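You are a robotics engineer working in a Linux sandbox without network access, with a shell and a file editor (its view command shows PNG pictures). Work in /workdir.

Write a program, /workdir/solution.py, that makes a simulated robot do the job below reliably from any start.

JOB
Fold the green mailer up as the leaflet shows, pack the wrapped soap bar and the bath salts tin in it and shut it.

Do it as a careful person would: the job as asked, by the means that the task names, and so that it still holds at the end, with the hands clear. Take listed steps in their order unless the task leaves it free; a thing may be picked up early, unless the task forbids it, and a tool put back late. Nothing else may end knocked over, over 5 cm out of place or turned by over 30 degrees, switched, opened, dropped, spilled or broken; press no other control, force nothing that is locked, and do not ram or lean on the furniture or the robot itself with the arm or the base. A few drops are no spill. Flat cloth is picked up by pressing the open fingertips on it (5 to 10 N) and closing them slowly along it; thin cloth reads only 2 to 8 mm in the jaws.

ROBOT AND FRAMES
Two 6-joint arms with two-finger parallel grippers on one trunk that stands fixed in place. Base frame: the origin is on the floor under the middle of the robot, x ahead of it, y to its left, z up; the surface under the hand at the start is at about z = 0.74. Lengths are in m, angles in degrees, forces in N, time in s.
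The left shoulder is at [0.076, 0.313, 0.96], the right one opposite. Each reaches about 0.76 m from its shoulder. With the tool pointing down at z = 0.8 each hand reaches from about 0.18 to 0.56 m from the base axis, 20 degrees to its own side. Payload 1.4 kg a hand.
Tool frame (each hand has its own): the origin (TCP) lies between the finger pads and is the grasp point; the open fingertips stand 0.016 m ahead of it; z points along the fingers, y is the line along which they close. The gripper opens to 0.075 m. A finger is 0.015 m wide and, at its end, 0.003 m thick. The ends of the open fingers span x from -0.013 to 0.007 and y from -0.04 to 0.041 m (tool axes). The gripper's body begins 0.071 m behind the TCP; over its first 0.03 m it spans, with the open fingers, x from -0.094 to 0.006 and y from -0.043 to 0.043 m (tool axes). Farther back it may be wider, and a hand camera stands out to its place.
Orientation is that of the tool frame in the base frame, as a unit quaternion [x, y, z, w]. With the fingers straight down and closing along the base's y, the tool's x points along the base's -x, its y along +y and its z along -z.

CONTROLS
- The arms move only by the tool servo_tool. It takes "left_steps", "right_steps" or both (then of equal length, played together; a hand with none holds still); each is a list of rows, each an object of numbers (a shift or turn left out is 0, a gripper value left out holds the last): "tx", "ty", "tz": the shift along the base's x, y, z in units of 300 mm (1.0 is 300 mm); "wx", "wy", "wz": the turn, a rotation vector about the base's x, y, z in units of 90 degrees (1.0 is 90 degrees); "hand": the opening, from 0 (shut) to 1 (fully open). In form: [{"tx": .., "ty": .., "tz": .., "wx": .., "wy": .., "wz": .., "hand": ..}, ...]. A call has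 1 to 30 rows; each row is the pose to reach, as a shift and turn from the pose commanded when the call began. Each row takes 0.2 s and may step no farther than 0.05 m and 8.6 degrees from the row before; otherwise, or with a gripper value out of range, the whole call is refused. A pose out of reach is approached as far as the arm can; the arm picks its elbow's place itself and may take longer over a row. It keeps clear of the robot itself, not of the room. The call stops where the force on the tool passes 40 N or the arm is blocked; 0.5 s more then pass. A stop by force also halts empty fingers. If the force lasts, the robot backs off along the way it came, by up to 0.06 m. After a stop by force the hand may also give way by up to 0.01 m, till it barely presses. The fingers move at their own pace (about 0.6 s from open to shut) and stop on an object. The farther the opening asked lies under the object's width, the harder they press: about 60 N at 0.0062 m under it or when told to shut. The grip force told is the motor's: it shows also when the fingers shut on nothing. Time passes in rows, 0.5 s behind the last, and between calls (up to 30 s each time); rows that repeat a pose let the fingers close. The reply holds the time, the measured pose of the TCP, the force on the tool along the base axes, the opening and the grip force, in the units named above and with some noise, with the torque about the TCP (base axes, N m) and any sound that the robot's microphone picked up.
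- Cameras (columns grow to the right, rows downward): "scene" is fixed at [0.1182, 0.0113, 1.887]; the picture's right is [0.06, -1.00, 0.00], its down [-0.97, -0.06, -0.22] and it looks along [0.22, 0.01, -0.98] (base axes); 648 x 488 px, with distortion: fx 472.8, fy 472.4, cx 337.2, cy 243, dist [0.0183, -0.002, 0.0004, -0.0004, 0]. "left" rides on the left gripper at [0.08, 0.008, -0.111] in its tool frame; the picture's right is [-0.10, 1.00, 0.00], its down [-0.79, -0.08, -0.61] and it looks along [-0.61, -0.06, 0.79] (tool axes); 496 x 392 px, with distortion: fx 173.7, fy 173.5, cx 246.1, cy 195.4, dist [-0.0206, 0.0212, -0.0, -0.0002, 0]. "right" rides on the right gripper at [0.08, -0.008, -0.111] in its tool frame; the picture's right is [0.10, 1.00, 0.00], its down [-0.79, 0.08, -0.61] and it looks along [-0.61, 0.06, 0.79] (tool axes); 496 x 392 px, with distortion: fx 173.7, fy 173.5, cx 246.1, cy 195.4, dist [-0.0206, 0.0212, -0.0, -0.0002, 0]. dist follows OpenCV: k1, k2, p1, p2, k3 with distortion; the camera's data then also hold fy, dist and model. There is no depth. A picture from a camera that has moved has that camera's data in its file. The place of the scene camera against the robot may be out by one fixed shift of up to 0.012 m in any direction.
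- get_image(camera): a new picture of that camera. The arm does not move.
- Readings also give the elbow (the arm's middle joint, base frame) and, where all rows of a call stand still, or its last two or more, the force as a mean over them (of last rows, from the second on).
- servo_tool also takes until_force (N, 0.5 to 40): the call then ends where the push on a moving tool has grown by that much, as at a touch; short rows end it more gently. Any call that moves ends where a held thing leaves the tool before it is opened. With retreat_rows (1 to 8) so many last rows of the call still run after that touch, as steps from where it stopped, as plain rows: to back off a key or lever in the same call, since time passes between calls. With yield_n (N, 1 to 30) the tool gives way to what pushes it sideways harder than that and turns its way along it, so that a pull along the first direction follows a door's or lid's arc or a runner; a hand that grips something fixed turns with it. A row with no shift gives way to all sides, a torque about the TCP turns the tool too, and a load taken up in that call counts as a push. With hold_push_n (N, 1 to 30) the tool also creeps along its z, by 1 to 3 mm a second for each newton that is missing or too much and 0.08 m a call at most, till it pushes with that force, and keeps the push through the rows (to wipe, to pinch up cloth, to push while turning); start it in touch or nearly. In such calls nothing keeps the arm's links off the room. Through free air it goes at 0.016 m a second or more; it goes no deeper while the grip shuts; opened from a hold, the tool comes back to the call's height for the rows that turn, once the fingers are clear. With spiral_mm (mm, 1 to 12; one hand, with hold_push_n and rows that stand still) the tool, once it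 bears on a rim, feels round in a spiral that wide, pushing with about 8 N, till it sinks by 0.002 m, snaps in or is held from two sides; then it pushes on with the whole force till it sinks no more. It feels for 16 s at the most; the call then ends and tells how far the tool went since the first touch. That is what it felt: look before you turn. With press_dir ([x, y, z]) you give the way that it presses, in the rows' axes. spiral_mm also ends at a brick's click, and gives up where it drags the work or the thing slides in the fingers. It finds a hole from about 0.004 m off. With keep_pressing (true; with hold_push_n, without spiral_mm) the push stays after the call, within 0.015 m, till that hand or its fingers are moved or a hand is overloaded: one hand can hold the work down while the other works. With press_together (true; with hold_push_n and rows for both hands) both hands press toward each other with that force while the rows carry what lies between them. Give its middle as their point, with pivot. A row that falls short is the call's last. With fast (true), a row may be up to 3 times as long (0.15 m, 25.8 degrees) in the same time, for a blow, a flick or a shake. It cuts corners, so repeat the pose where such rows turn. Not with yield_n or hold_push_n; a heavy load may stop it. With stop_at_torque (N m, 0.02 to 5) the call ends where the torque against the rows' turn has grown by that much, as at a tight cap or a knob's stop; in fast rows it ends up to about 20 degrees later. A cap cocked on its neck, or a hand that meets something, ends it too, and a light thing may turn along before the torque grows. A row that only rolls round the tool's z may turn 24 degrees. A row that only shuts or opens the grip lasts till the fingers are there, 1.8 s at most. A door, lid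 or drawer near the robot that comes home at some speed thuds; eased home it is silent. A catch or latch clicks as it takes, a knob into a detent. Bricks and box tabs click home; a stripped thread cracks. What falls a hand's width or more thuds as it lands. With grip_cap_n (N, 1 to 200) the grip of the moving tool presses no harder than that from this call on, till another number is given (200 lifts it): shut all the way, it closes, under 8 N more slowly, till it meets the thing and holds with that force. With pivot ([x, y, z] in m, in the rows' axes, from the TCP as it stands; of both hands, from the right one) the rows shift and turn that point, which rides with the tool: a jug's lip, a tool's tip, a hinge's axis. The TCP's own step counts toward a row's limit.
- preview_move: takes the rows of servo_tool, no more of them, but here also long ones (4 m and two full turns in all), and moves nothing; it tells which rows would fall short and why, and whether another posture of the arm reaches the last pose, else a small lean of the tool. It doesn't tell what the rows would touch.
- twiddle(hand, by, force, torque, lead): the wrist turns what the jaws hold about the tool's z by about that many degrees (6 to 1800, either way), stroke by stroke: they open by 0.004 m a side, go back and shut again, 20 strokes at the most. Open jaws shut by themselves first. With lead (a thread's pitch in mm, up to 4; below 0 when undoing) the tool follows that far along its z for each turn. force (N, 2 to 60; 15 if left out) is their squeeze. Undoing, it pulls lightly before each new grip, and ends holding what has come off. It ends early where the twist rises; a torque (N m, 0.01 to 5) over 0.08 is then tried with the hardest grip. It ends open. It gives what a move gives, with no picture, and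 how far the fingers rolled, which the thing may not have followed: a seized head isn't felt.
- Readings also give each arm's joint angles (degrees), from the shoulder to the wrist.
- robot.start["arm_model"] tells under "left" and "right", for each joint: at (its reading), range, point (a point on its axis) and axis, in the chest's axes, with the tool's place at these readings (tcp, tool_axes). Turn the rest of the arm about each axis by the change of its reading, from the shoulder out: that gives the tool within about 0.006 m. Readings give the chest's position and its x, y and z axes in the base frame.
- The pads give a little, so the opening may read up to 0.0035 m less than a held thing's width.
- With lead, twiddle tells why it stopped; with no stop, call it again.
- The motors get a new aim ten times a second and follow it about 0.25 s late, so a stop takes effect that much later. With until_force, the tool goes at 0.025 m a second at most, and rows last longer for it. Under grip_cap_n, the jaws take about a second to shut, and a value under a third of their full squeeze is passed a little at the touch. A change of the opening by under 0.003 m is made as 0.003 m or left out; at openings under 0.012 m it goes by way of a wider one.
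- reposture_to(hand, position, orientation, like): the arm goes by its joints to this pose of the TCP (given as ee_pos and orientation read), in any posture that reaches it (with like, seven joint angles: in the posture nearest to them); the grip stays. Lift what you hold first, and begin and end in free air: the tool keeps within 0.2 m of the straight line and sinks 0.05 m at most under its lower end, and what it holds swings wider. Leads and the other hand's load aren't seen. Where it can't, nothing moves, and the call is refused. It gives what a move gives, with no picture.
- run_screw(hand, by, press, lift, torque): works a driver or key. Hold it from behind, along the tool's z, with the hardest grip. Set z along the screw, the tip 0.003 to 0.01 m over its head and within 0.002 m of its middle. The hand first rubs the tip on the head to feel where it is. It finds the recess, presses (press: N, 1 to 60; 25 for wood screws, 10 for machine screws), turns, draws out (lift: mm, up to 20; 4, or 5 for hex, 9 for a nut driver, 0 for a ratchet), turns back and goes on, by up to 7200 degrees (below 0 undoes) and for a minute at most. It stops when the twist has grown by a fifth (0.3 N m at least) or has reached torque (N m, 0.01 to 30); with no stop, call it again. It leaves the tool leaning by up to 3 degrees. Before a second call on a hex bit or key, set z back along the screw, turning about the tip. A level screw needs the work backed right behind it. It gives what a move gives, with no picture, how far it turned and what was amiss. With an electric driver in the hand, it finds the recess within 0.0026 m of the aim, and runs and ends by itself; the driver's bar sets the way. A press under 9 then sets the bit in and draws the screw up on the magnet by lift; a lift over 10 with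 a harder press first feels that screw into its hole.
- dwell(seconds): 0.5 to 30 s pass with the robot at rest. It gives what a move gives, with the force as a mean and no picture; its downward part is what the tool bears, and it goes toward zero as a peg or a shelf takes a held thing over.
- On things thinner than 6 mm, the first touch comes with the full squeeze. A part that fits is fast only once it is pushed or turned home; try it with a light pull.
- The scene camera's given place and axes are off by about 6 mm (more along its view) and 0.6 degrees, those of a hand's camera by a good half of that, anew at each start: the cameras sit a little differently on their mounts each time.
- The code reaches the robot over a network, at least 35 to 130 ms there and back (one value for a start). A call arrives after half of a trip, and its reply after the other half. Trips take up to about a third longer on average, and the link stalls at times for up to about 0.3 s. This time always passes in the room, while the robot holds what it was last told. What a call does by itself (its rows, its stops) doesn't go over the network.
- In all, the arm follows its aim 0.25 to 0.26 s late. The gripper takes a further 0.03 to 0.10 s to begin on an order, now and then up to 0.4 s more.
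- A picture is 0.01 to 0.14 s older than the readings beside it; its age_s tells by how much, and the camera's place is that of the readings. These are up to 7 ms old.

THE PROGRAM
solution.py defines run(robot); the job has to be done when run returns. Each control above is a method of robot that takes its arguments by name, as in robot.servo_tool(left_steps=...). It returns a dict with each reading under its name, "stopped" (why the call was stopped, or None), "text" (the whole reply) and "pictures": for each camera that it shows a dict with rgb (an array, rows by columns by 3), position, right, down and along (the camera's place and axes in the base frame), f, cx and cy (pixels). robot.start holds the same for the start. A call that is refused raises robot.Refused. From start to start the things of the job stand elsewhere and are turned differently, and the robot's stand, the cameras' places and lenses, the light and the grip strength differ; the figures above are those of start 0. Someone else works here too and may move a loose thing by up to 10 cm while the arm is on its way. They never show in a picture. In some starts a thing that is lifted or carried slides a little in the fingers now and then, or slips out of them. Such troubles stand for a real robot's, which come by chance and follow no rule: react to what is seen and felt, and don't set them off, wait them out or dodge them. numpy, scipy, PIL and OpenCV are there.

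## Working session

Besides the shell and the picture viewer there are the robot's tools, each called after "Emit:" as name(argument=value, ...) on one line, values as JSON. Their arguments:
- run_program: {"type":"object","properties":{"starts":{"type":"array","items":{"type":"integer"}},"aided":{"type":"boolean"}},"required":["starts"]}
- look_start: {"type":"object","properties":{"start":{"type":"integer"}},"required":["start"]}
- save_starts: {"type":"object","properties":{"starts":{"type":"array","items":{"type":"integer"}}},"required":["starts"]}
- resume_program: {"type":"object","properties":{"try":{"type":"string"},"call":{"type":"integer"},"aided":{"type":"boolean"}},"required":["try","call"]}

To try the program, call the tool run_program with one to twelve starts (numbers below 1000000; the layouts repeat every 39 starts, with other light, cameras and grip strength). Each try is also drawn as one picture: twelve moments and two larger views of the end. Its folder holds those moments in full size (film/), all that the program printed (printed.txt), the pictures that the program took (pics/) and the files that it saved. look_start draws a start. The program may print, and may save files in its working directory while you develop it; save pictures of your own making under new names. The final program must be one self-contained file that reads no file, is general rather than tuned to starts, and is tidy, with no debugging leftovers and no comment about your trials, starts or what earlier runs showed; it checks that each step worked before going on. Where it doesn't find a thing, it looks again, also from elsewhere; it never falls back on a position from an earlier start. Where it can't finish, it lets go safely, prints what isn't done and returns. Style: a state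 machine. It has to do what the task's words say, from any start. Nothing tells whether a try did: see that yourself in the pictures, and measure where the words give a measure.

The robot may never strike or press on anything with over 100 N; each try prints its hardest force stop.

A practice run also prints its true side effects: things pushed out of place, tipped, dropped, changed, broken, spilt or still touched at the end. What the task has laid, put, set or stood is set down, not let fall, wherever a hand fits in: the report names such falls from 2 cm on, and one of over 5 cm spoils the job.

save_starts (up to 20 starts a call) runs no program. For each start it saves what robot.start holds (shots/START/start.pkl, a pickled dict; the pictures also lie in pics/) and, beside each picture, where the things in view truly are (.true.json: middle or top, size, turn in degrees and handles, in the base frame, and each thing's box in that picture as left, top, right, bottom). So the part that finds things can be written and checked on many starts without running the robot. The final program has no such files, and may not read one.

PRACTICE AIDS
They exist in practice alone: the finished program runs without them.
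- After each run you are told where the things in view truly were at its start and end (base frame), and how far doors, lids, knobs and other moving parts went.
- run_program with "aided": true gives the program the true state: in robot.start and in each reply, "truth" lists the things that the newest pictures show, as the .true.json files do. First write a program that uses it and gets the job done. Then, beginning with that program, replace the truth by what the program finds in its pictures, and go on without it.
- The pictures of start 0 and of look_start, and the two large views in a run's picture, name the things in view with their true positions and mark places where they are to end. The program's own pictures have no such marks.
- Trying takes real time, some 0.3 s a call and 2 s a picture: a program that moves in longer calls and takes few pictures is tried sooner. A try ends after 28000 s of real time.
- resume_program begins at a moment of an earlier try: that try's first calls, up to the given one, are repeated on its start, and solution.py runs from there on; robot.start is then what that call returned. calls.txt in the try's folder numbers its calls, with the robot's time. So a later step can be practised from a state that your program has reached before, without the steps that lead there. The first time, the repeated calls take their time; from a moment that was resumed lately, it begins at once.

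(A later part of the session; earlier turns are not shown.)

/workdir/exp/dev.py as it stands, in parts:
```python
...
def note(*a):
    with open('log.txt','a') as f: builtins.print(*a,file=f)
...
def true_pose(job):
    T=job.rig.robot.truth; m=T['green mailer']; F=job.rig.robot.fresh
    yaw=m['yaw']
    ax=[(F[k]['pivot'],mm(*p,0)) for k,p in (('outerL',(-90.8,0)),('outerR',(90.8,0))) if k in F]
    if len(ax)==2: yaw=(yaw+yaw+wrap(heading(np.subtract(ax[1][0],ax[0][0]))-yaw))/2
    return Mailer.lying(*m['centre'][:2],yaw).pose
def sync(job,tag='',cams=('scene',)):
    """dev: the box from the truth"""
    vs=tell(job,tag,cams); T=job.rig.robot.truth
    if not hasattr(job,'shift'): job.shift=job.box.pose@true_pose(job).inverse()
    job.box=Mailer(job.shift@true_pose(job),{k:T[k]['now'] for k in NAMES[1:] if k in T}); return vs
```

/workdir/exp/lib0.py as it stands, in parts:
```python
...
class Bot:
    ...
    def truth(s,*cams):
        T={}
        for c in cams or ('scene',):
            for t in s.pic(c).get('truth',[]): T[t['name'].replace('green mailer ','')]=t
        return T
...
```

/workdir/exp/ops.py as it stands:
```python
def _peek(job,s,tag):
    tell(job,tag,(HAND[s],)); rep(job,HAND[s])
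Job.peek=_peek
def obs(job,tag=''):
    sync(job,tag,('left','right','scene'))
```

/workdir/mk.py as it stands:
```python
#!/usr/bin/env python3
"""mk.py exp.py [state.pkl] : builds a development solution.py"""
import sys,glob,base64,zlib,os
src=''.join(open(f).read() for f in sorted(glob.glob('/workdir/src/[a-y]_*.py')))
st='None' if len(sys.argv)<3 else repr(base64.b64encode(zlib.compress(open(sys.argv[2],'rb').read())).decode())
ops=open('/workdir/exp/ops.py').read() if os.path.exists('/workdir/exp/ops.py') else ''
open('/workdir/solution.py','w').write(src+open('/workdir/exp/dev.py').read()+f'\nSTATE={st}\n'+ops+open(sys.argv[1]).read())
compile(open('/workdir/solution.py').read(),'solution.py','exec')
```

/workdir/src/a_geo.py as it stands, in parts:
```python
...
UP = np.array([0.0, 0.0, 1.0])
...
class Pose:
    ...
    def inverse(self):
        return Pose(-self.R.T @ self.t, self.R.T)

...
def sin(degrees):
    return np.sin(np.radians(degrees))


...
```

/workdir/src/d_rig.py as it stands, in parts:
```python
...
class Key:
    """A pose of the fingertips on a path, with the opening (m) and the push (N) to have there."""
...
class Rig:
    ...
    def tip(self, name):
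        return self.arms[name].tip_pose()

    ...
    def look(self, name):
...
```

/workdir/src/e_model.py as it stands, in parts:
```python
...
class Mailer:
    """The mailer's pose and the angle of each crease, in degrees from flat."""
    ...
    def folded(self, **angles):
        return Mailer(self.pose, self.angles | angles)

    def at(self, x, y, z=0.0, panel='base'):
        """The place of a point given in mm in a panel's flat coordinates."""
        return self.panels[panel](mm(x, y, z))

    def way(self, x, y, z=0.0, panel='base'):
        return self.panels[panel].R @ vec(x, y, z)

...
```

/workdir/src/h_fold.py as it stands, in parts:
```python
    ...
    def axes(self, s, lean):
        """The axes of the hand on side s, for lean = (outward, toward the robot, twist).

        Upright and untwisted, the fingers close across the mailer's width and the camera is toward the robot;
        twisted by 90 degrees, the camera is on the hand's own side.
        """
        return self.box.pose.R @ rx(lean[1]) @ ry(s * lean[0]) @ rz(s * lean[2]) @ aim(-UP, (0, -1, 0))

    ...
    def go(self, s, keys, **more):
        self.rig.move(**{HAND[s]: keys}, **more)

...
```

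```bash
cd /workdir; cat > exp/e29.py <<'E'
def main(job):
    rig=job.rig; sync(job); s=1; w=0.06
    rng=np.random.default_rng(0)
    V=[(fr,sd,N) for fr in (4,9,15) for sd in (0,10,20) for N in (2.5,3.5,5)]
    for i in rng.permutation(len(V)):
        fr,sd,N=V[i]; sp=0.015
        b=job.box.folded(front=0); R=job.axes(s,(sd,fr,90)); yv=R[:,1]*np.sign(R[:,1]@b.way(0,1,0))
        def key(a,gap,push=0,down=0,lift=0.0,speed=0.02,**k):
            bent=b.folded(front=a)
            return Key(bent.at(s*45,-117.6,0,'front')+b.way(0,-1,0)*(gap-2.5)/1000+(lift+0.001+0.006*sin(sd))*UP+yv*w/2,R,w,push*b.way(0,1,0)-down*UP,speed=speed,**k)
        try:
            job.go(s,[key(0,7,lift=0.012,speed=0.06),key(0,7,speed=0.03),key(0,7,0,1),key(0,2,N,1,speed=0.03),key(0,2,N,0,wait=1)]); p=rig.tip('right').t-yv*w/2
            job.go(s,[*[key(a,2,N,speed=sp) for a in (2,4,6,8,12)],key(16,2,N)]); q=rig.tip('right').t-yv*w/2; rig.look('right'); I=b.pose.inverse()
            a=rig.robot.truth['front']['now']
            note((fr,sd,N),(I(p)*1000).round(1)[1:],(I(q)*1000).round(1)[1:],'front',a,'HOLD' if a>3 else '',rig.robot.truth['green mailer']['centre'][0])
            job.go(s,[key(8,2,N,speed=0.04),key(0,2,2,1),key(0,9,speed=0.05)] if a>3 else [key(16,9,speed=0.06)],settle=0)
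        except Trouble as e: note((fr,sd,N),e); continue
        rig.look('right'); job.box=Mailer(job.shift@true_pose(job))
E
./mk.py exp/e29.py runs/041_start8/state_53.pkl
```

```text
(no output)
```

Emit:
resume_program(try="041_start8", call=53, aided=true)

```text
start 8: the program ran to its end; ended at 252 s after 136 calls; force stops 0; side effects: pillow box is still touched; pillow box front is still touched; picture: runs/042_start8/film.png
truly, at the start (base frame, m): green mailer middle [0.437, -0.01, 0.741], turned -93.0 degrees; wrapped soap bar middle [0.572, 0.149, 0.749], turned -123.0 degrees; green mailer inside top [0.441, -0.011, 0.742], turned -93.0 degrees; bath salts tin middle [0.582, -0.338, 0.749], turned 94.0 degrees; green mailer left inner wall middle [0.447, 0.178, 0.741], turned to 0.0 degrees (shut 90.0, open 0.0); green mailer left wall top middle [0.445, 0.145, 0.741], turned to 0.0 degrees (shut 90.0, open 0.0); green mailer right inner wall middle [0.428, -0.198, 0.741], turned to 0.0 degrees (shut 90.0, open 0.0); green mailer left front ear middle [0.358, 0.107, 0.741], turned to -0.0 degrees (shut 90.0, open 0.0); green mailer left outer wall middle [0.443, 0.111, 0.741], turned to -0.0 degrees (shut 90.0, open 0.0); green mailer right wall top middle [0.43, -0.165, 0.741], turned to 0.0 degrees (shut 90.0, open 0.0)
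truly, at the end (base frame, m): green mailer middle [0.37, 0.001, 0.741], turned -92.0 degrees; wrapped soap bar middle [0.559, 0.167, 0.749], turned -153.0 degrees; green mailer inside top [0.374, 0.001, 0.742], turned -92.0 degrees; bath salts tin middle [0.582, -0.338, 0.749], turned 94.0 degrees; green mailer back wall middle [0.457, -0.002, 0.741], turned to 0.0 degrees (shut 90.0, open 0.0); green mailer front wall middle [0.284, 0.004, 0.741], turned to 0.8 degrees (shut 90.0, open 0.0); green mailer right front ear middle [0.281, -0.109, 0.741], turned to 0.0 degrees (shut 90.0, open 0.0); green mailer right outer wall middle [0.366, -0.121, 0.741], turned to 0.0 degrees (shut 90.0, open 0.0); green mailer left back ear middle [0.459, 0.111, 0.741], turned to 0.0 degrees (shut 90.0, open 0.0); green mailer right back ear middle [0.451, -0.115, 0.741], turned to 0.0 degrees (shut 90.0, open 0.0); green mailer lid middle [0.543, -0.005, 0.741], turned to -0.0 degrees (shut 90.0, open 0.0); green mailer left outer wall middle [0.374, 0.123, 0.741], turned to 0.0 degrees (shut 90.0, open 0.0); green mailer right wall top middle [0.365, -0.154, 0.741], turned to 0.0 degrees (shut 90.0, open 0.0); green mailer left lid wing middle [0.548, 0.101, 0.741], turned to 0.3 degrees (shut 90.0, open 0.0); green mailer left wall top middle [0.376, 0.157, 0.741], turned to 0.0 degrees (shut 90.0, open 0.0); green mailer right lid wing middle [0.54, -0.111, 0.741], turned to 0.0 degrees (shut 90.0, open 0.0)
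truly, parts that move: green mailer left inner wall turns from 90 (shut) to 0 (open) degrees: 0 at the start, 0 to 0 on the way, 0 at the end; green mailer left wall top turns from 90 (shut) to 0 (open) degrees: 0 at the start, 0 to 0 on the way, 0 at the end; green mailer right inner wall turns from 90 (shut) to 0 (open) degrees: 0 at the start, 0 to 0 on the way, -0 at the end; green mailer left front ear turns from 90 (shut) to 0 (open) degrees: -0 at the start, -0 to -0 on the way, 0 at the end; green mailer left outer wall turns from 90 (shut) to 0 (open) degrees: -0 at the start, -0 to -0 on the way, 0 at the end; green mailer right wall top turns from 90 (shut) to 0 (open) degrees: 0 at the start, 0 to 0 on the way, 0 at the end; green mailer right front ear turns from 90 (shut) to 0 (open) degrees: 0 at the start, 0 to 0 on the way, 0 at the end; green mailer right outer wall turns from 90 (shut) to 0 (open) degrees: -0 at the start, -0 to -0 on the way, 0 at the end
```

```bash
cd /workdir; ./lg 150 | sed 's/tip \[[^]]*\]//' | sort -t, -k1,1 -k2,2n -k3,3n
```

```text
(15, 0, 2.5) [-119.3    2.7] [-107.6   18.7] front 0.2  0.37
(15, 0, 3.5) [-118.8    3. ] [-101.7   19.8] front 1.2  0.369
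(15, 0, 5) [-118.     2.7] [-94.8  24.2] front 0.2  0.37
(15, 10, 2.5) [-119.2    4.5] [-106.4   20.3] front -0.0  0.37
(15, 10, 3.5) [-118.2    4.9] [-100.8   22.7] front -0.0  0.37
(15, 10, 5) [-118.7    3.8] [-116.9   14.2] front 9.8 HOLD 0.37
(15, 20, 2.5) [-119.5    4.7] [-117.9   15.4] front 10.2 HOLD 0.37
(15, 20, 3.5) [-119.6    5.1] [-117.8   15.7] front 10.7 HOLD 0.37
(15, 20, 5) [-118.     5.1] [-116.4   15.9] front 10.8 HOLD 0.369
(4, 0, 2.5) [-118.9    1.1] [-106.    17.9] front 0.5  0.37
(4, 0, 3.5) [-118.4    1.4] [-116.9   13. ] front 11.2 HOLD 0.37
(4, 0, 5) [-118.3    1.4] [-116.5   12.3] front 10.6 HOLD 0.37
(4, 10, 2.5) [-119.1    2.3] [-117.5   14.2] front 10.5 HOLD 0.37
(4, 10, 3.5) [-118.2    2.5] [-116.5   14.4] front 11.6 HOLD 0.369
(4, 10, 5) [-92.9   9.3] [-88.2  23.7] front -0.0  0.37
(4, 20, 2.5) [-113.8    5.8] [-102.1   21.9] front -0.0  0.37
(4, 20, 3.5) [-118.3    3.9] [-117.    15.1] front 11.1 HOLD 0.37
(4, 20, 5) [-117.6    3.8] [-87.3  29.2] front -0.0  0.37
(9, 0, 2.5) [-118.8    1.9] [-102.9   18.5] front 0.9  0.37
(9, 0, 3.5) [-118.4    2.1] [-116.5   12.8] front 10.6 HOLD 0.369
(9, 0, 5) [-117.6    2.3] [-115.8   12.8] front 10.5 HOLD 0.369
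(9, 10, 2.5) [-119.1    2.9] [-105.2   20. ] front 0.9  0.37
(9, 10, 3.5) [-118.5    3. ] [-98.7  21.9] front 0.9  0.37
(9, 10, 5) [-93.6  10.3] [-90.1  25.8] front -0.0  0.37
(9, 20, 2.5) [-119.     4.1] [-117.4   15.3] front 10.6 HOLD 0.37
(9, 20, 3.5) [-118.9    4.1] [-98.3  24.8] front 0.8  0.37
(9, 20, 5) [-117.9    4.4] [-89.4  28.8] front 0.4  0.37
== /workdir/runs/042_start8
SAVED call 189 t=251.7 end
[54]  M [0.369, 0.002, 0.741] yaw -92.0 tilt 0 
```

```bash
cd /workdir && ls && wc -l src/* exp/dev.py exp/ops.py tmp/plan.py && cat src/a_geo.py src/b_cam.py src/c_arm.py
```

```text
exp
last
lg
mk.py
pics
runs
shots
solution.py
src
start0
tmp
  106 src/a_geo.py
   53 src/b_cam.py
  110 src/c_arm.py
  140 src/d_rig.py
   95 src/e_model.py
  153 src/f_see.py
   53 src/g_job.py
   81 src/h_fold.py
   76 exp/dev.py
    5 exp/ops.py
  142 tmp/plan.py
 1014 total
import numpy as np
import cv2
from scipy.optimize import least_squares
from scipy.spatial.transform import Rotation

TABLE = 0.740                 # height of the table top
CARD = 0.002                  # thickness of the board
SIDES = ('left', 'right')
UP = np.array([0.0, 0.0, 1.0])
DOWN = np.diag([-1.0, 1.0, -1.0])      # fingers straight down, camera toward the robot


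class Trouble(Exception):
    """A step did not work."""


# ---------------------------------------------------------------- geometry

def vec(*a):
    return np.array(a, float)


def mm(*a):
    return np.array(a, float) / 1000


def unit(v):
    return np.asarray(v, float) / (np.linalg.norm(v) + 1e-12)


def skew(a):
    return np.array([[0, -a[2], a[1]], [a[2], 0, -a[0]], [-a[1], a[0], 0]], float)


def spin(w):
    """Rotation matrix of a rotation vector."""
    return cv2.Rodrigues(np.asarray(w, float))[0]


def rotvec(R):
    return Rotation.from_matrix(R).as_rotvec()


def turn(axis, degrees):
    return spin(unit(axis) * np.radians(degrees))


def rx(degrees):
    return turn((1, 0, 0), degrees)


def ry(degrees):
    return turn((0, 1, 0), degrees)


def rz(degrees):
    return turn((0, 0, 1), degrees)


def wrap(degrees):
    return (degrees + 180) % 360 - 180


def heading(v):
    return np.degrees(np.arctan2(v[1], v[0]))


def aim(z, x):
    """The tool's axes with the fingers along z and the camera side toward x."""
    z = unit(z)
    x = unit(np.asarray(x, float) - z * np.dot(x, z))
    return np.column_stack([x, np.cross(z, x), z])


class Pose:
    """A rigid transform; pose @ pose chains them, pose(points) maps points."""

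    def __init__(self, t=(0, 0, 0), R=None):
        self.t = np.array(t, float)
        self.R = np.eye(3) if R is None else R

    def __matmul__(self, other):
        return Pose(self.R @ other.t + self.t, self.R @ other.R)

    def __call__(self, points):
        return points @ self.R.T + self.t

    def inverse(self):
        return Pose(-self.R.T @ self.t, self.R.T)

    def nudged(self, x):
        """Shifted by x[:3] and turned about its origin by x[3:], in the outer axes."""
        return Pose(self.t + x[:3], spin(x[3:]) @ self.R)

    def minus(self, other):
        return np.r_[self.t - other.t, rotvec(self.R @ other.R.T)]


def sin(degrees):
    return np.sin(np.radians(degrees))


def cos(degrees):
    return np.cos(np.radians(degrees))


# ---------------------------------------------------------------- pictures

class View:
    """A picture with its lens and its camera's pose."""

    def __init__(self, picture, name):
        self.name = name
        self.rgb = picture['rgb']
        self.h, self.w = self.rgb.shape[:2]
        axes = np.column_stack([picture['right'], picture['down'], picture['along']])
        self.told = Pose(picture['position'], Rotation.from_matrix(axes).as_matrix())
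        self.pose = self.told
        self.f = vec(picture['f'], picture.get('fy', picture['f']))
        self.c = vec(picture['cx'], picture['cy'])
        self.k = np.array(picture.get('dist', np.zeros(5)), float)
        self.colour = self.rgb.astype(np.float32)
        soft = cv2.GaussianBlur(self.colour, (0, 0), 0.7)
        self.soft = soft
        self.green = (soft[..., 1] - (soft[..., 0] + soft[..., 2]) / 2) / (soft.sum(-1) + 30)

    def lens(self, P):
        z = np.maximum(P[..., 2], 1e-3)
        x, y = np.clip(P[..., 0] / z, -2.2, 2.2), np.clip(P[..., 1] / z, -2.2, 2.2)
        r2, k = x * x + y * y, self.k
        g = 1 + r2 * (k[0] + r2 * (k[1] + r2 * k[4]))
        u = x * g + 2 * k[2] * x * y + k[3] * (r2 + 2 * x * x)
        v = y * g + k[2] * (r2 + 2 * y * y) + 2 * k[3] * x * y
        return np.stack([u, v], -1) * self.f + self.c

    def project(self, points, pose=None):
        pose = pose or self.pose
        return self.lens((points - pose.t) @ pose.R)

    def inside(self, uv, border=0):
        return (uv >= border).all(-1) & (uv <= vec(self.w, self.h) - 1 - border).all(-1)

    def rays(self, uv):
        K = np.array([[self.f[0], 0, self.c[0]], [0, self.f[1], self.c[1]], [0, 0, 1]])
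        flat = cv2.undistortPointsIter(np.asarray(uv, float).reshape(-1, 1, 2), K, self.k, None, None,
                                       (cv2.TERM_CRITERIA_COUNT, 20, 0)).reshape(-1, 2)
        return np.column_stack([flat, np.ones(len(flat))]) @ self.pose.R.T

    def on_level(self, uv, z):
        rays = self.rays(uv)
        return self.pose.t + rays * ((z - self.pose.t[2]) / rays[:, 2])[:, None]


def sample(image, uv):
    """The image's values at an array of places of shape (rows, columns, 2)."""
    uv = uv.astype(np.float32)
    return cv2.remap(image, uv[..., 0], uv[..., 1], cv2.INTER_LINEAR, borderMode=cv2.BORDER_REPLICATE)


# ---------------------------------------------------------------- the arms

JOINTS = [0, 1, 3, 4, 5, 6]                       # the joints that exist, of the seven that are read
STIFFNESS = vec(80, 80, 80, 10, 10, 10)           # N m per radian
PLAY = np.radians([0.15, 0.04, 0.0, 0.05, 0.15, 0.13])
TIP = Pose(mm(0, 0, 16))                          # the end of the fingers, from the TCP
OPENING = 0.075
BODY_FRONT, BODY_TOP = 0.172, 0.852               # the robot's own platform, which the hands keep clear of
HAND_BALLS = np.array([mm(0, 0, 0, 6), mm(80, 0, -127, 24), mm(-10, 40, -90, 8), mm(-10, -40, -90, 8),
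                       mm(-90, 40, -90, 8), mm(-90, -40, -90, 8), mm(-44, 0, -150, 38), mm(-44, 0, -250, 38)])


class Arm:
    """One arm's kinematics, and the difference between where it is read to be and where it is."""

    def __init__(self, name, start):
        model, chest = start['arm_model'][name], np.array(start['chest position'])
        self.name = name
        self.side = 1 if name == 'left' else -1
        self.at = np.radians(model['at'])[JOINTS]
        self.range = np.radians(model['range'])[JOINTS]
        self.points = np.array(model['point'])[JOINTS] + chest
        self.axes = np.array([unit(a) for a in np.array(model['axis'])[JOINTS]])
        self.cross = [skew(a) for a in self.axes]
        self.cross2 = [K @ K for K in self.cross]
        self.tcp = Pose(np.array(model['tcp']) + chest,
                        Rotation.from_matrix(np.transpose(model['tool_axes'])).as_matrix())
        self.ordered = self.reading(start)
        self.q = self.solve(self.ordered, self.at)[0]
        self.told_mount = self.ordered.inverse() @ View(start['pictures'][name], name).told
        self.lag = np.zeros(6)
        self.opening = start[name + '_width']
        self.errors = np.zeros(16)                # joint zeros, camera mount, sag
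        self.tip_in_camera = self.told_mount.inverse() @ TIP

    def reading(self, reply):
        return Pose(reply[self.name + '_ee_pos'], Rotation.from_quat(reply[self.name + '_orientation']).as_matrix())

    def chain(self, q):
        """The TCP's pose, and each joint's point and axis."""
        R, t, points, axes = np.eye(3), np.zeros(3), np.zeros((6, 3)), np.zeros((6, 3))
        sines, cosines = np.sin(q - self.at), np.cos(q - self.at)
        for i in range(6):
            points[i], axes[i] = R @ self.points[i] + t, R @ self.axes[i]
            R = R @ (np.eye(3) + sines[i] * self.cross[i] + (1 - cosines[i]) * self.cross2[i])
            t = points[i] - R @ self.points[i]
        return Pose(t, R) @ self.tcp, points, axes

    def solve(self, goal, q):
        """Joint angles near q that put the TCP at the goal, and by how far they miss it."""
        q = q.copy()
        for _ in range(50):
            pose, points, axes = self.chain(q)
            miss = np.r_[goal.t - pose.t, 0.2 * cv2.Rodrigues(goal.R @ pose.R.T)[0].ravel()]
            if np.linalg.norm(miss) < 2e-5:
                break
            J = np.vstack([np.cross(axes, pose.t - points).T, 0.2 * axes.T])
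            step = np.linalg.solve(J.T @ J + 1e-6 * np.eye(6), J.T @ miss)
            q += step * min(1, 0.3 / np.abs(step).max())
            q = np.clip(q, self.range[:, 0] - 0.5, self.range[:, 1] + 0.5)
            q[2] = max(q[2], 0.0)
        return q, np.linalg.norm(miss)

    def weight(self, q):
        """The share of a full load that gravity puts on each joint."""
        pose, points, axes = self.chain(q)
        centres = np.array([(points[1] + points[2]) / 2, (points[2] + points[3]) / 2, points[4], pose(mm(-45, 0, -100))])
        masses = vec(1.5, 1.0, 0.7, 0.6)
        torque = [axes[j] @ np.cross(masses[k:] @ (centres[k:] - points[j]), -9.8 * UP)
                  for j, k in enumerate((0, 0, 1, 2, 3, 3))]
        return np.array(torque) / vec(1, 6, 4, 1, 1, 1)

    def slack(self, q, errors):
        """True joint angles less those that are read."""
        return errors[:6] + self.weight(q) * np.r_[0, np.radians([0.15, 0.8, 0.4, 0.8]) + errors[12:], 0]

    def mount(self, errors):
        return self.told_mount.nudged(errors[6:12])

    def camera_pose(self, q, lag, errors=None):
        errors = self.errors if errors is None else errors
        return self.chain(q + self.slack(q, errors) - PLAY * lag)[0] @ self.mount(errors)

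    def tip_pose(self, q=None):
        """Where the fingertips truly are."""
        return self.camera_pose(self.q if q is None else q, self.lag) @ self.tip_in_camera

    def angles_for(self, tip, q):
        """The readings at which the fingertips truly stand at this pose, and the room left to the joints' ends."""
        goal = tip @ (self.mount(self.errors) @ self.tip_in_camera).inverse()
        true, miss = self.solve(goal, q + self.errors[:6])
        q = true - self.slack(true, self.errors)
        room = np.degrees(np.minimum(q - self.range[:, 0], self.range[:, 1] - q).min())
        balls = tip(HAND_BALLS[:, :3]) - HAND_BALLS[:, 3:]
        clear = np.maximum(balls[:, 0] - BODY_FRONT, balls[:, 2] - BODY_TOP).min()
        return q, (min(room, clear * 1000) if miss < 1e-3 else -90.0)

    def order_for(self, q, lag):
        """The order that leaves the joints at q, when each comes there in the sense of lag."""
        load = self.weight(q)
        friction = vec(0.30, 0.27, 0.0, 0.48, 0.58, 0.58) + vec(0, 0.58, 0.63, 0.25, 0.9, 0) * np.abs(load)
        droop = vec(0, 0.06, 0.04, 0.3, 1.1, 0) * load
        return q + np.radians(friction * lag - droop)

    def give(self, q, force):
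        """The joint orders beyond the arm's place that make the fingertips push with this force."""
        pose, points, axes = self.chain(q)
        return np.cross(axes, pose(TIP.t) - points) @ force / STIFFNESS
```

```bash
cd /workdir && cat src/d_rig.py src/e_model.py
```

```text
# ---------------------------------------------------------------- moving

class Key:
    """A pose of the fingertips on a path, with the opening (m) and the push (N) to have there."""

    def __init__(self, t, R, grip=None, push=(0, 0, 0), wait=0, speed=None):
        self.pose = Pose(t, R)
        self.grip, self.push, self.wait, self.speed = grip, np.array(push, float), wait, speed


class Rig:
    """Both arms, moved by the true place of their fingertips, and the cameras."""

    def __init__(self, robot):
        self.robot = robot
        self.reply = robot.start
        self.arms = {name: Arm(name, robot.start) for name in SIDES}
        self.keys = {name: self.here(name) for name in SIDES}
        self.scene_pose = View(robot.start['pictures']['scene'], 'scene').told
        self.clicks = 0

    def tip(self, name):
        return self.arms[name].tip_pose()

    def here(self, name):
        pose = self.tip(name)
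        return Key(pose.t, pose.R)

    def width(self, name):
        return self.reply[name + '_width']

    def look(self, name):
        view = View(self.robot.get_image(camera=name)['pictures'][name], name)
        if name == 'scene':
            view.pose = self.scene_pose
        else:
            arm = self.arms[name]
            view.q, view.lag = arm.solve(view.told @ arm.told_mount.inverse(), arm.q)[0], arm.lag.copy()
            view.pose = arm.camera_pose(view.q, view.lag)
        return view

    def rows(self, paths, speed):
        """The paths cut into rows of 0.2 s: for each hand a list of (pose, grip, push)."""
        rows = {name: [] for name in paths}
        last = {name: self.keys[name] for name in paths}
        for i in range(max(len(path) for path in paths.values())):
            keys = {name: path[min(i, len(path) - 1)] for name, path in paths.items()}
            steps = {name: keys[name].pose.minus(last[name].pose) for name in paths}
            pace = 0.2 * min(key.speed or speed for key in keys.values())
            count = max(max(np.linalg.norm(s[:3]) / pace, np.linalg.norm(s[3:]) / min(0.12, 8 * pace))
                        for s in steps.values())
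            count, wait = max(1, int(np.ceil(count))), max(key.wait for key in keys.values())
            for name, key in keys.items():
                for k in [*range(1, count + 1), *[count] * wait]:
                    share = k / count
                    rows[name].append((last[name].pose.nudged(steps[name] * share), key.grip,
                                       last[name].push + (key.push - last[name].push) * share))
            last = keys
        return rows

    def room(self, name, keys, q=None):
        """The least room (degrees) that the joints have to their ends at these keys."""
        arm, least = self.arms[name], 90.0
        q = arm.q if q is None else q
        for key in keys:
            q, room = arm.angles_for(key.pose, q)
            least = min(least, room)
        return least

    def orders(self, name, rows):
        """TCP orders for these rows, with the joints' friction and the push allowed for."""
        arm = self.arms[name]
        q, lag, orders = arm.q, arm.lag.copy(), []
        for pose, grip, push in rows:
            new, room = arm.angles_for(pose, q)
            if room < 1.5:
                raise Trouble(f'the {name} hand cannot reach {np.round(pose.t, 3)}')
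            moving = np.abs(new - q) > 3e-4
            lag = np.where(moving, np.sign(new - q), lag)
            q = np.where(moving, new, q)
            orders.append((arm.chain(arm.order_for(new, lag) + arm.give(new, push))[0], grip))
        arm.lag = lag
        return orders

    def move(self, speed=0.15, settle=1, squeeze=None, **paths):
        """Takes the hands through their keys together; squeeze (N) caps their grip from now on."""
        paths = {name: path if isinstance(path, list) else [path] for name, path in paths.items()}
        rows = self.rows(paths, speed)
        orders = {name: self.orders(name, r + r[-1:] * settle) for name, r in rows.items()}
        for name, path in paths.items():
            self.keys[name] = path[-1]
        self.send(orders, {'grip_cap_n': squeeze} if squeeze else {})

    def trim(self, name, ways=np.eye(3), tolerance=0.0015, most=0.012):
        """Orders the hand beyond its last key, along these directions, till the fingertips have got there."""
        key, extra = self.keys[name], np.zeros(3)
        for _ in range(3):
            miss = (ways @ (key.pose.t - self.tip(name).t)) @ ways
            if np.linalg.norm(miss) < tolerance:
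                break
            extra += 0.8 * miss
            extra *= min(1, most / np.linalg.norm(extra))
            self.move(**{name: Key(key.pose.t + extra, key.pose.R, push=key.push)})

    def send(self, orders, options):
        split = {name: [] for name in orders}
        last = {name: self.arms[name].ordered for name in orders}
        for row in zip(*orders.values()):
            steps = [pose.minus(last[name]) for name, (pose, _) in zip(orders, row)]
            count = int(max(max(np.linalg.norm(s[:3]) / 0.048, np.linalg.norm(s[3:]) / 0.145) for s in steps)) + 1
            for name, step, (pose, grip) in zip(orders, steps, row):
                split[name] += [(last[name].nudged(step * k / count), grip) for k in range(1, count + 1)]
                last[name] = pose
        total = len(next(iter(split.values())))
        for first in range(0, total, 30):
            call = dict(options)
            for name, rows in split.items():
                arm, steps = self.arms[name], []
                for pose, grip in rows[first:first + 30]:
                    step = pose.minus(arm.ordered) / np.repeat([0.3, np.pi / 2], 3)
                    steps.append(dict(zip(('tx', 'ty', 'tz', 'wx', 'wy', 'wz'), map(float, step))))
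                    if grip is not None:
                        steps[-1]['hand'] = float(np.clip(grip / OPENING, 0, 1))
                call[name + '_steps'] = steps
                arm.ordered = pose
            self.take(self.robot.servo_tool(**call))
            short = 'out of reach' in self.reply['text']
            if self.reply['stopped'] or short:
                for name in split:
                    self.arms[name].ordered = self.arms[name].reading(self.reply)
                    self.keys[name] = self.here(name)
                raise Trouble(f"a move was stopped: {self.reply['stopped'] or 'out of reach'}")

    def take(self, reply):
        self.reply = reply
        self.clicks += reply['text'].lower().count('click')
        for arm in self.arms.values():
            arm.q = arm.solve(arm.reading(reply), np.radians(reply[arm.name + '_joint angles'])[JOINTS])[0]


# ---------------------------------------------------------------- the mailer's shape

def _panels():
    """The flat blank in mm, x to the right and y toward the lid.

    For each panel: the panel it hangs on, a point of its crease, the crease's axis, its outline.
    """
    ear = [(88.4, 58.5), (137, 58.5), (139.5, 61), (139.5, 101), (115, 114.5), (88.4, 116.5)]
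    notch = [(-10.5, -117.6), (-7.4, -110.2), (0, -107.1), (7.4, -110.2), (10.5, -117.6)]
    corner = [(77.7, 227.3), (77.7, 263), (76, 271.5), (71.2, 279), (64, 283.8), (55.5, 285.5)]
    panels = {
        'base': (None, None, None, [(-90.8, -56), (90.8, -56), (90.8, 56), (-90.8, 56)]),
        'front': ('base', (0, -56), (-1, 0), [(-88.4, -56), (-88.4, -117.6), *notch, (88.4, -117.6), (88.4, -56)]),
        'back': ('base', (0, 56), (1, 0), [(-88.4, 56), (88.4, 56), (88.4, 118), (-88.4, 118)]),
        'lid': ('back', (0, 118), (1, 0), [(-82.6, 118), (82.6, 118), (82.6, 227.3), (-82.6, 227.3)]),
        'tuck': ('lid', (0, 227.3), (1, 0), corner + [(-x, y) for x, y in corner[::-1]])}
    for side, s in (('R', 1), ('L', -1)):
        for name, parent, x, outline in (
                ('outer', 'base', 90.8, [(90.8, -56), (152.8, -56), (152.8, 56), (90.8, 56)]),
                ('top', 'outer' + side, 152.8, [(152.8, -53.6), (157.6, -53.6), (157.6, 53.6), (152.8, 53.6)]),
                ('inner', 'top' + side, 157.6, [(157.6, -53.6), (217, -50.5), (217, 50.5), (157.6, 53.6)]),
                ('earF', 'front', 88.4, [(x, -y) for x, y in ear[::-1]]),
                ('earB', 'back', 88.4, ear),
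                ('wing', 'lid', 82.6, [(82.6, 122), (95, 124), (110, 134), (124, 150), (135.5, 167), (135.5, 204),
                                       (82.6, 223.5)])):
            panels[name + side] = (parent, (s * x, 0), (0, -s), [(s * a, b) for a, b in outline[::s]])
    return panels


PANELS = _panels()
NAMES = list(PANELS)
OUTLINE = {name: np.array([mm(x, y, 0) for x, y in panel[3]]) for name, panel in PANELS.items()}


def _along(outline, step):
    """Points along an outline, and its direction at each."""
    points, ways = [], []
    for a, b in zip(outline, np.roll(outline, -1, 0)):
        count = max(1, int(np.linalg.norm(b - a) / step))
        points += [a + (b - a) * (k + 0.5) / count for k in range(count)]
        ways += [unit(b - a)] * count
    return np.array(points), np.array(ways)


_RIMS = [_along(OUTLINE[name], 0.005) for name in NAMES]
RIM, RIM_WAY = (np.vstack(part) for part in zip(*_RIMS))
RIM_PANEL = np.concatenate([np.full(len(points), i) for i, (points, _) in enumerate(_RIMS)])
FINE_OUTLINE = {name: np.array([a + (b - a) * k / 4 for a, b in zip(Q, np.roll(Q, -1, 0)) for k in range(4)])
                for name, Q in OUTLINE.items()}


class Mailer:
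    """The mailer's pose and the angle of each crease, in degrees from flat."""

    def __init__(self, pose, angles=None):
        self.pose = pose
        self.angles = {name: 0.0 for name in NAMES[1:]} | (angles or {})
        self.panels = {'base': pose}
        for name, (parent, point, axis, _) in list(PANELS.items())[1:]:
            R, point = turn((*axis, 0), self.angles[name]), mm(*point, 0)
            self.panels[name] = self.panels[parent] @ Pose(point - R @ point, R)

    @staticmethod
    def lying(x, y, yaw, angles=None):
        return Mailer(Pose((x, y, TABLE + CARD / 2), rz(yaw)), angles)

    @property
    def yaw(self):
        return heading(self.pose.R[:, 0])

    def folded(self, **angles):
        return Mailer(self.pose, self.angles | angles)

    def at(self, x, y, z=0.0, panel='base'):
        """The place of a point given in mm in a panel's flat coordinates."""
        return self.panels[panel](mm(x, y, z))

    def way(self, x, y, z=0.0, panel='base'):
        return self.panels[panel].R @ vec(x, y, z)

    def rim(self, chosen=slice(None)):
        R = np.array([self.panels[name].R for name in NAMES])[RIM_PANEL[chosen]]
        t = np.array([self.panels[name].t for name in NAMES])[RIM_PANEL[chosen]]
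        return np.einsum('nij,nj->ni', R, RIM[chosen]) + t, np.einsum('nij,nj->ni', R, RIM_WAY[chosen])

    def silhouette(self, view, names=NAMES):
        mask = np.zeros((view.h, view.w), np.uint8)
        for name in names:
            points = (view.pose.inverse() @ self.panels[name])(FINE_OUTLINE[name])
            points = points[points[:, 2] > 0.01]
            if len(points) > 2:
                cv2.fillPoly(mask, [np.round(view.lens(points) * 16).astype(np.int32)], 1, shift=4)
        return mask
```

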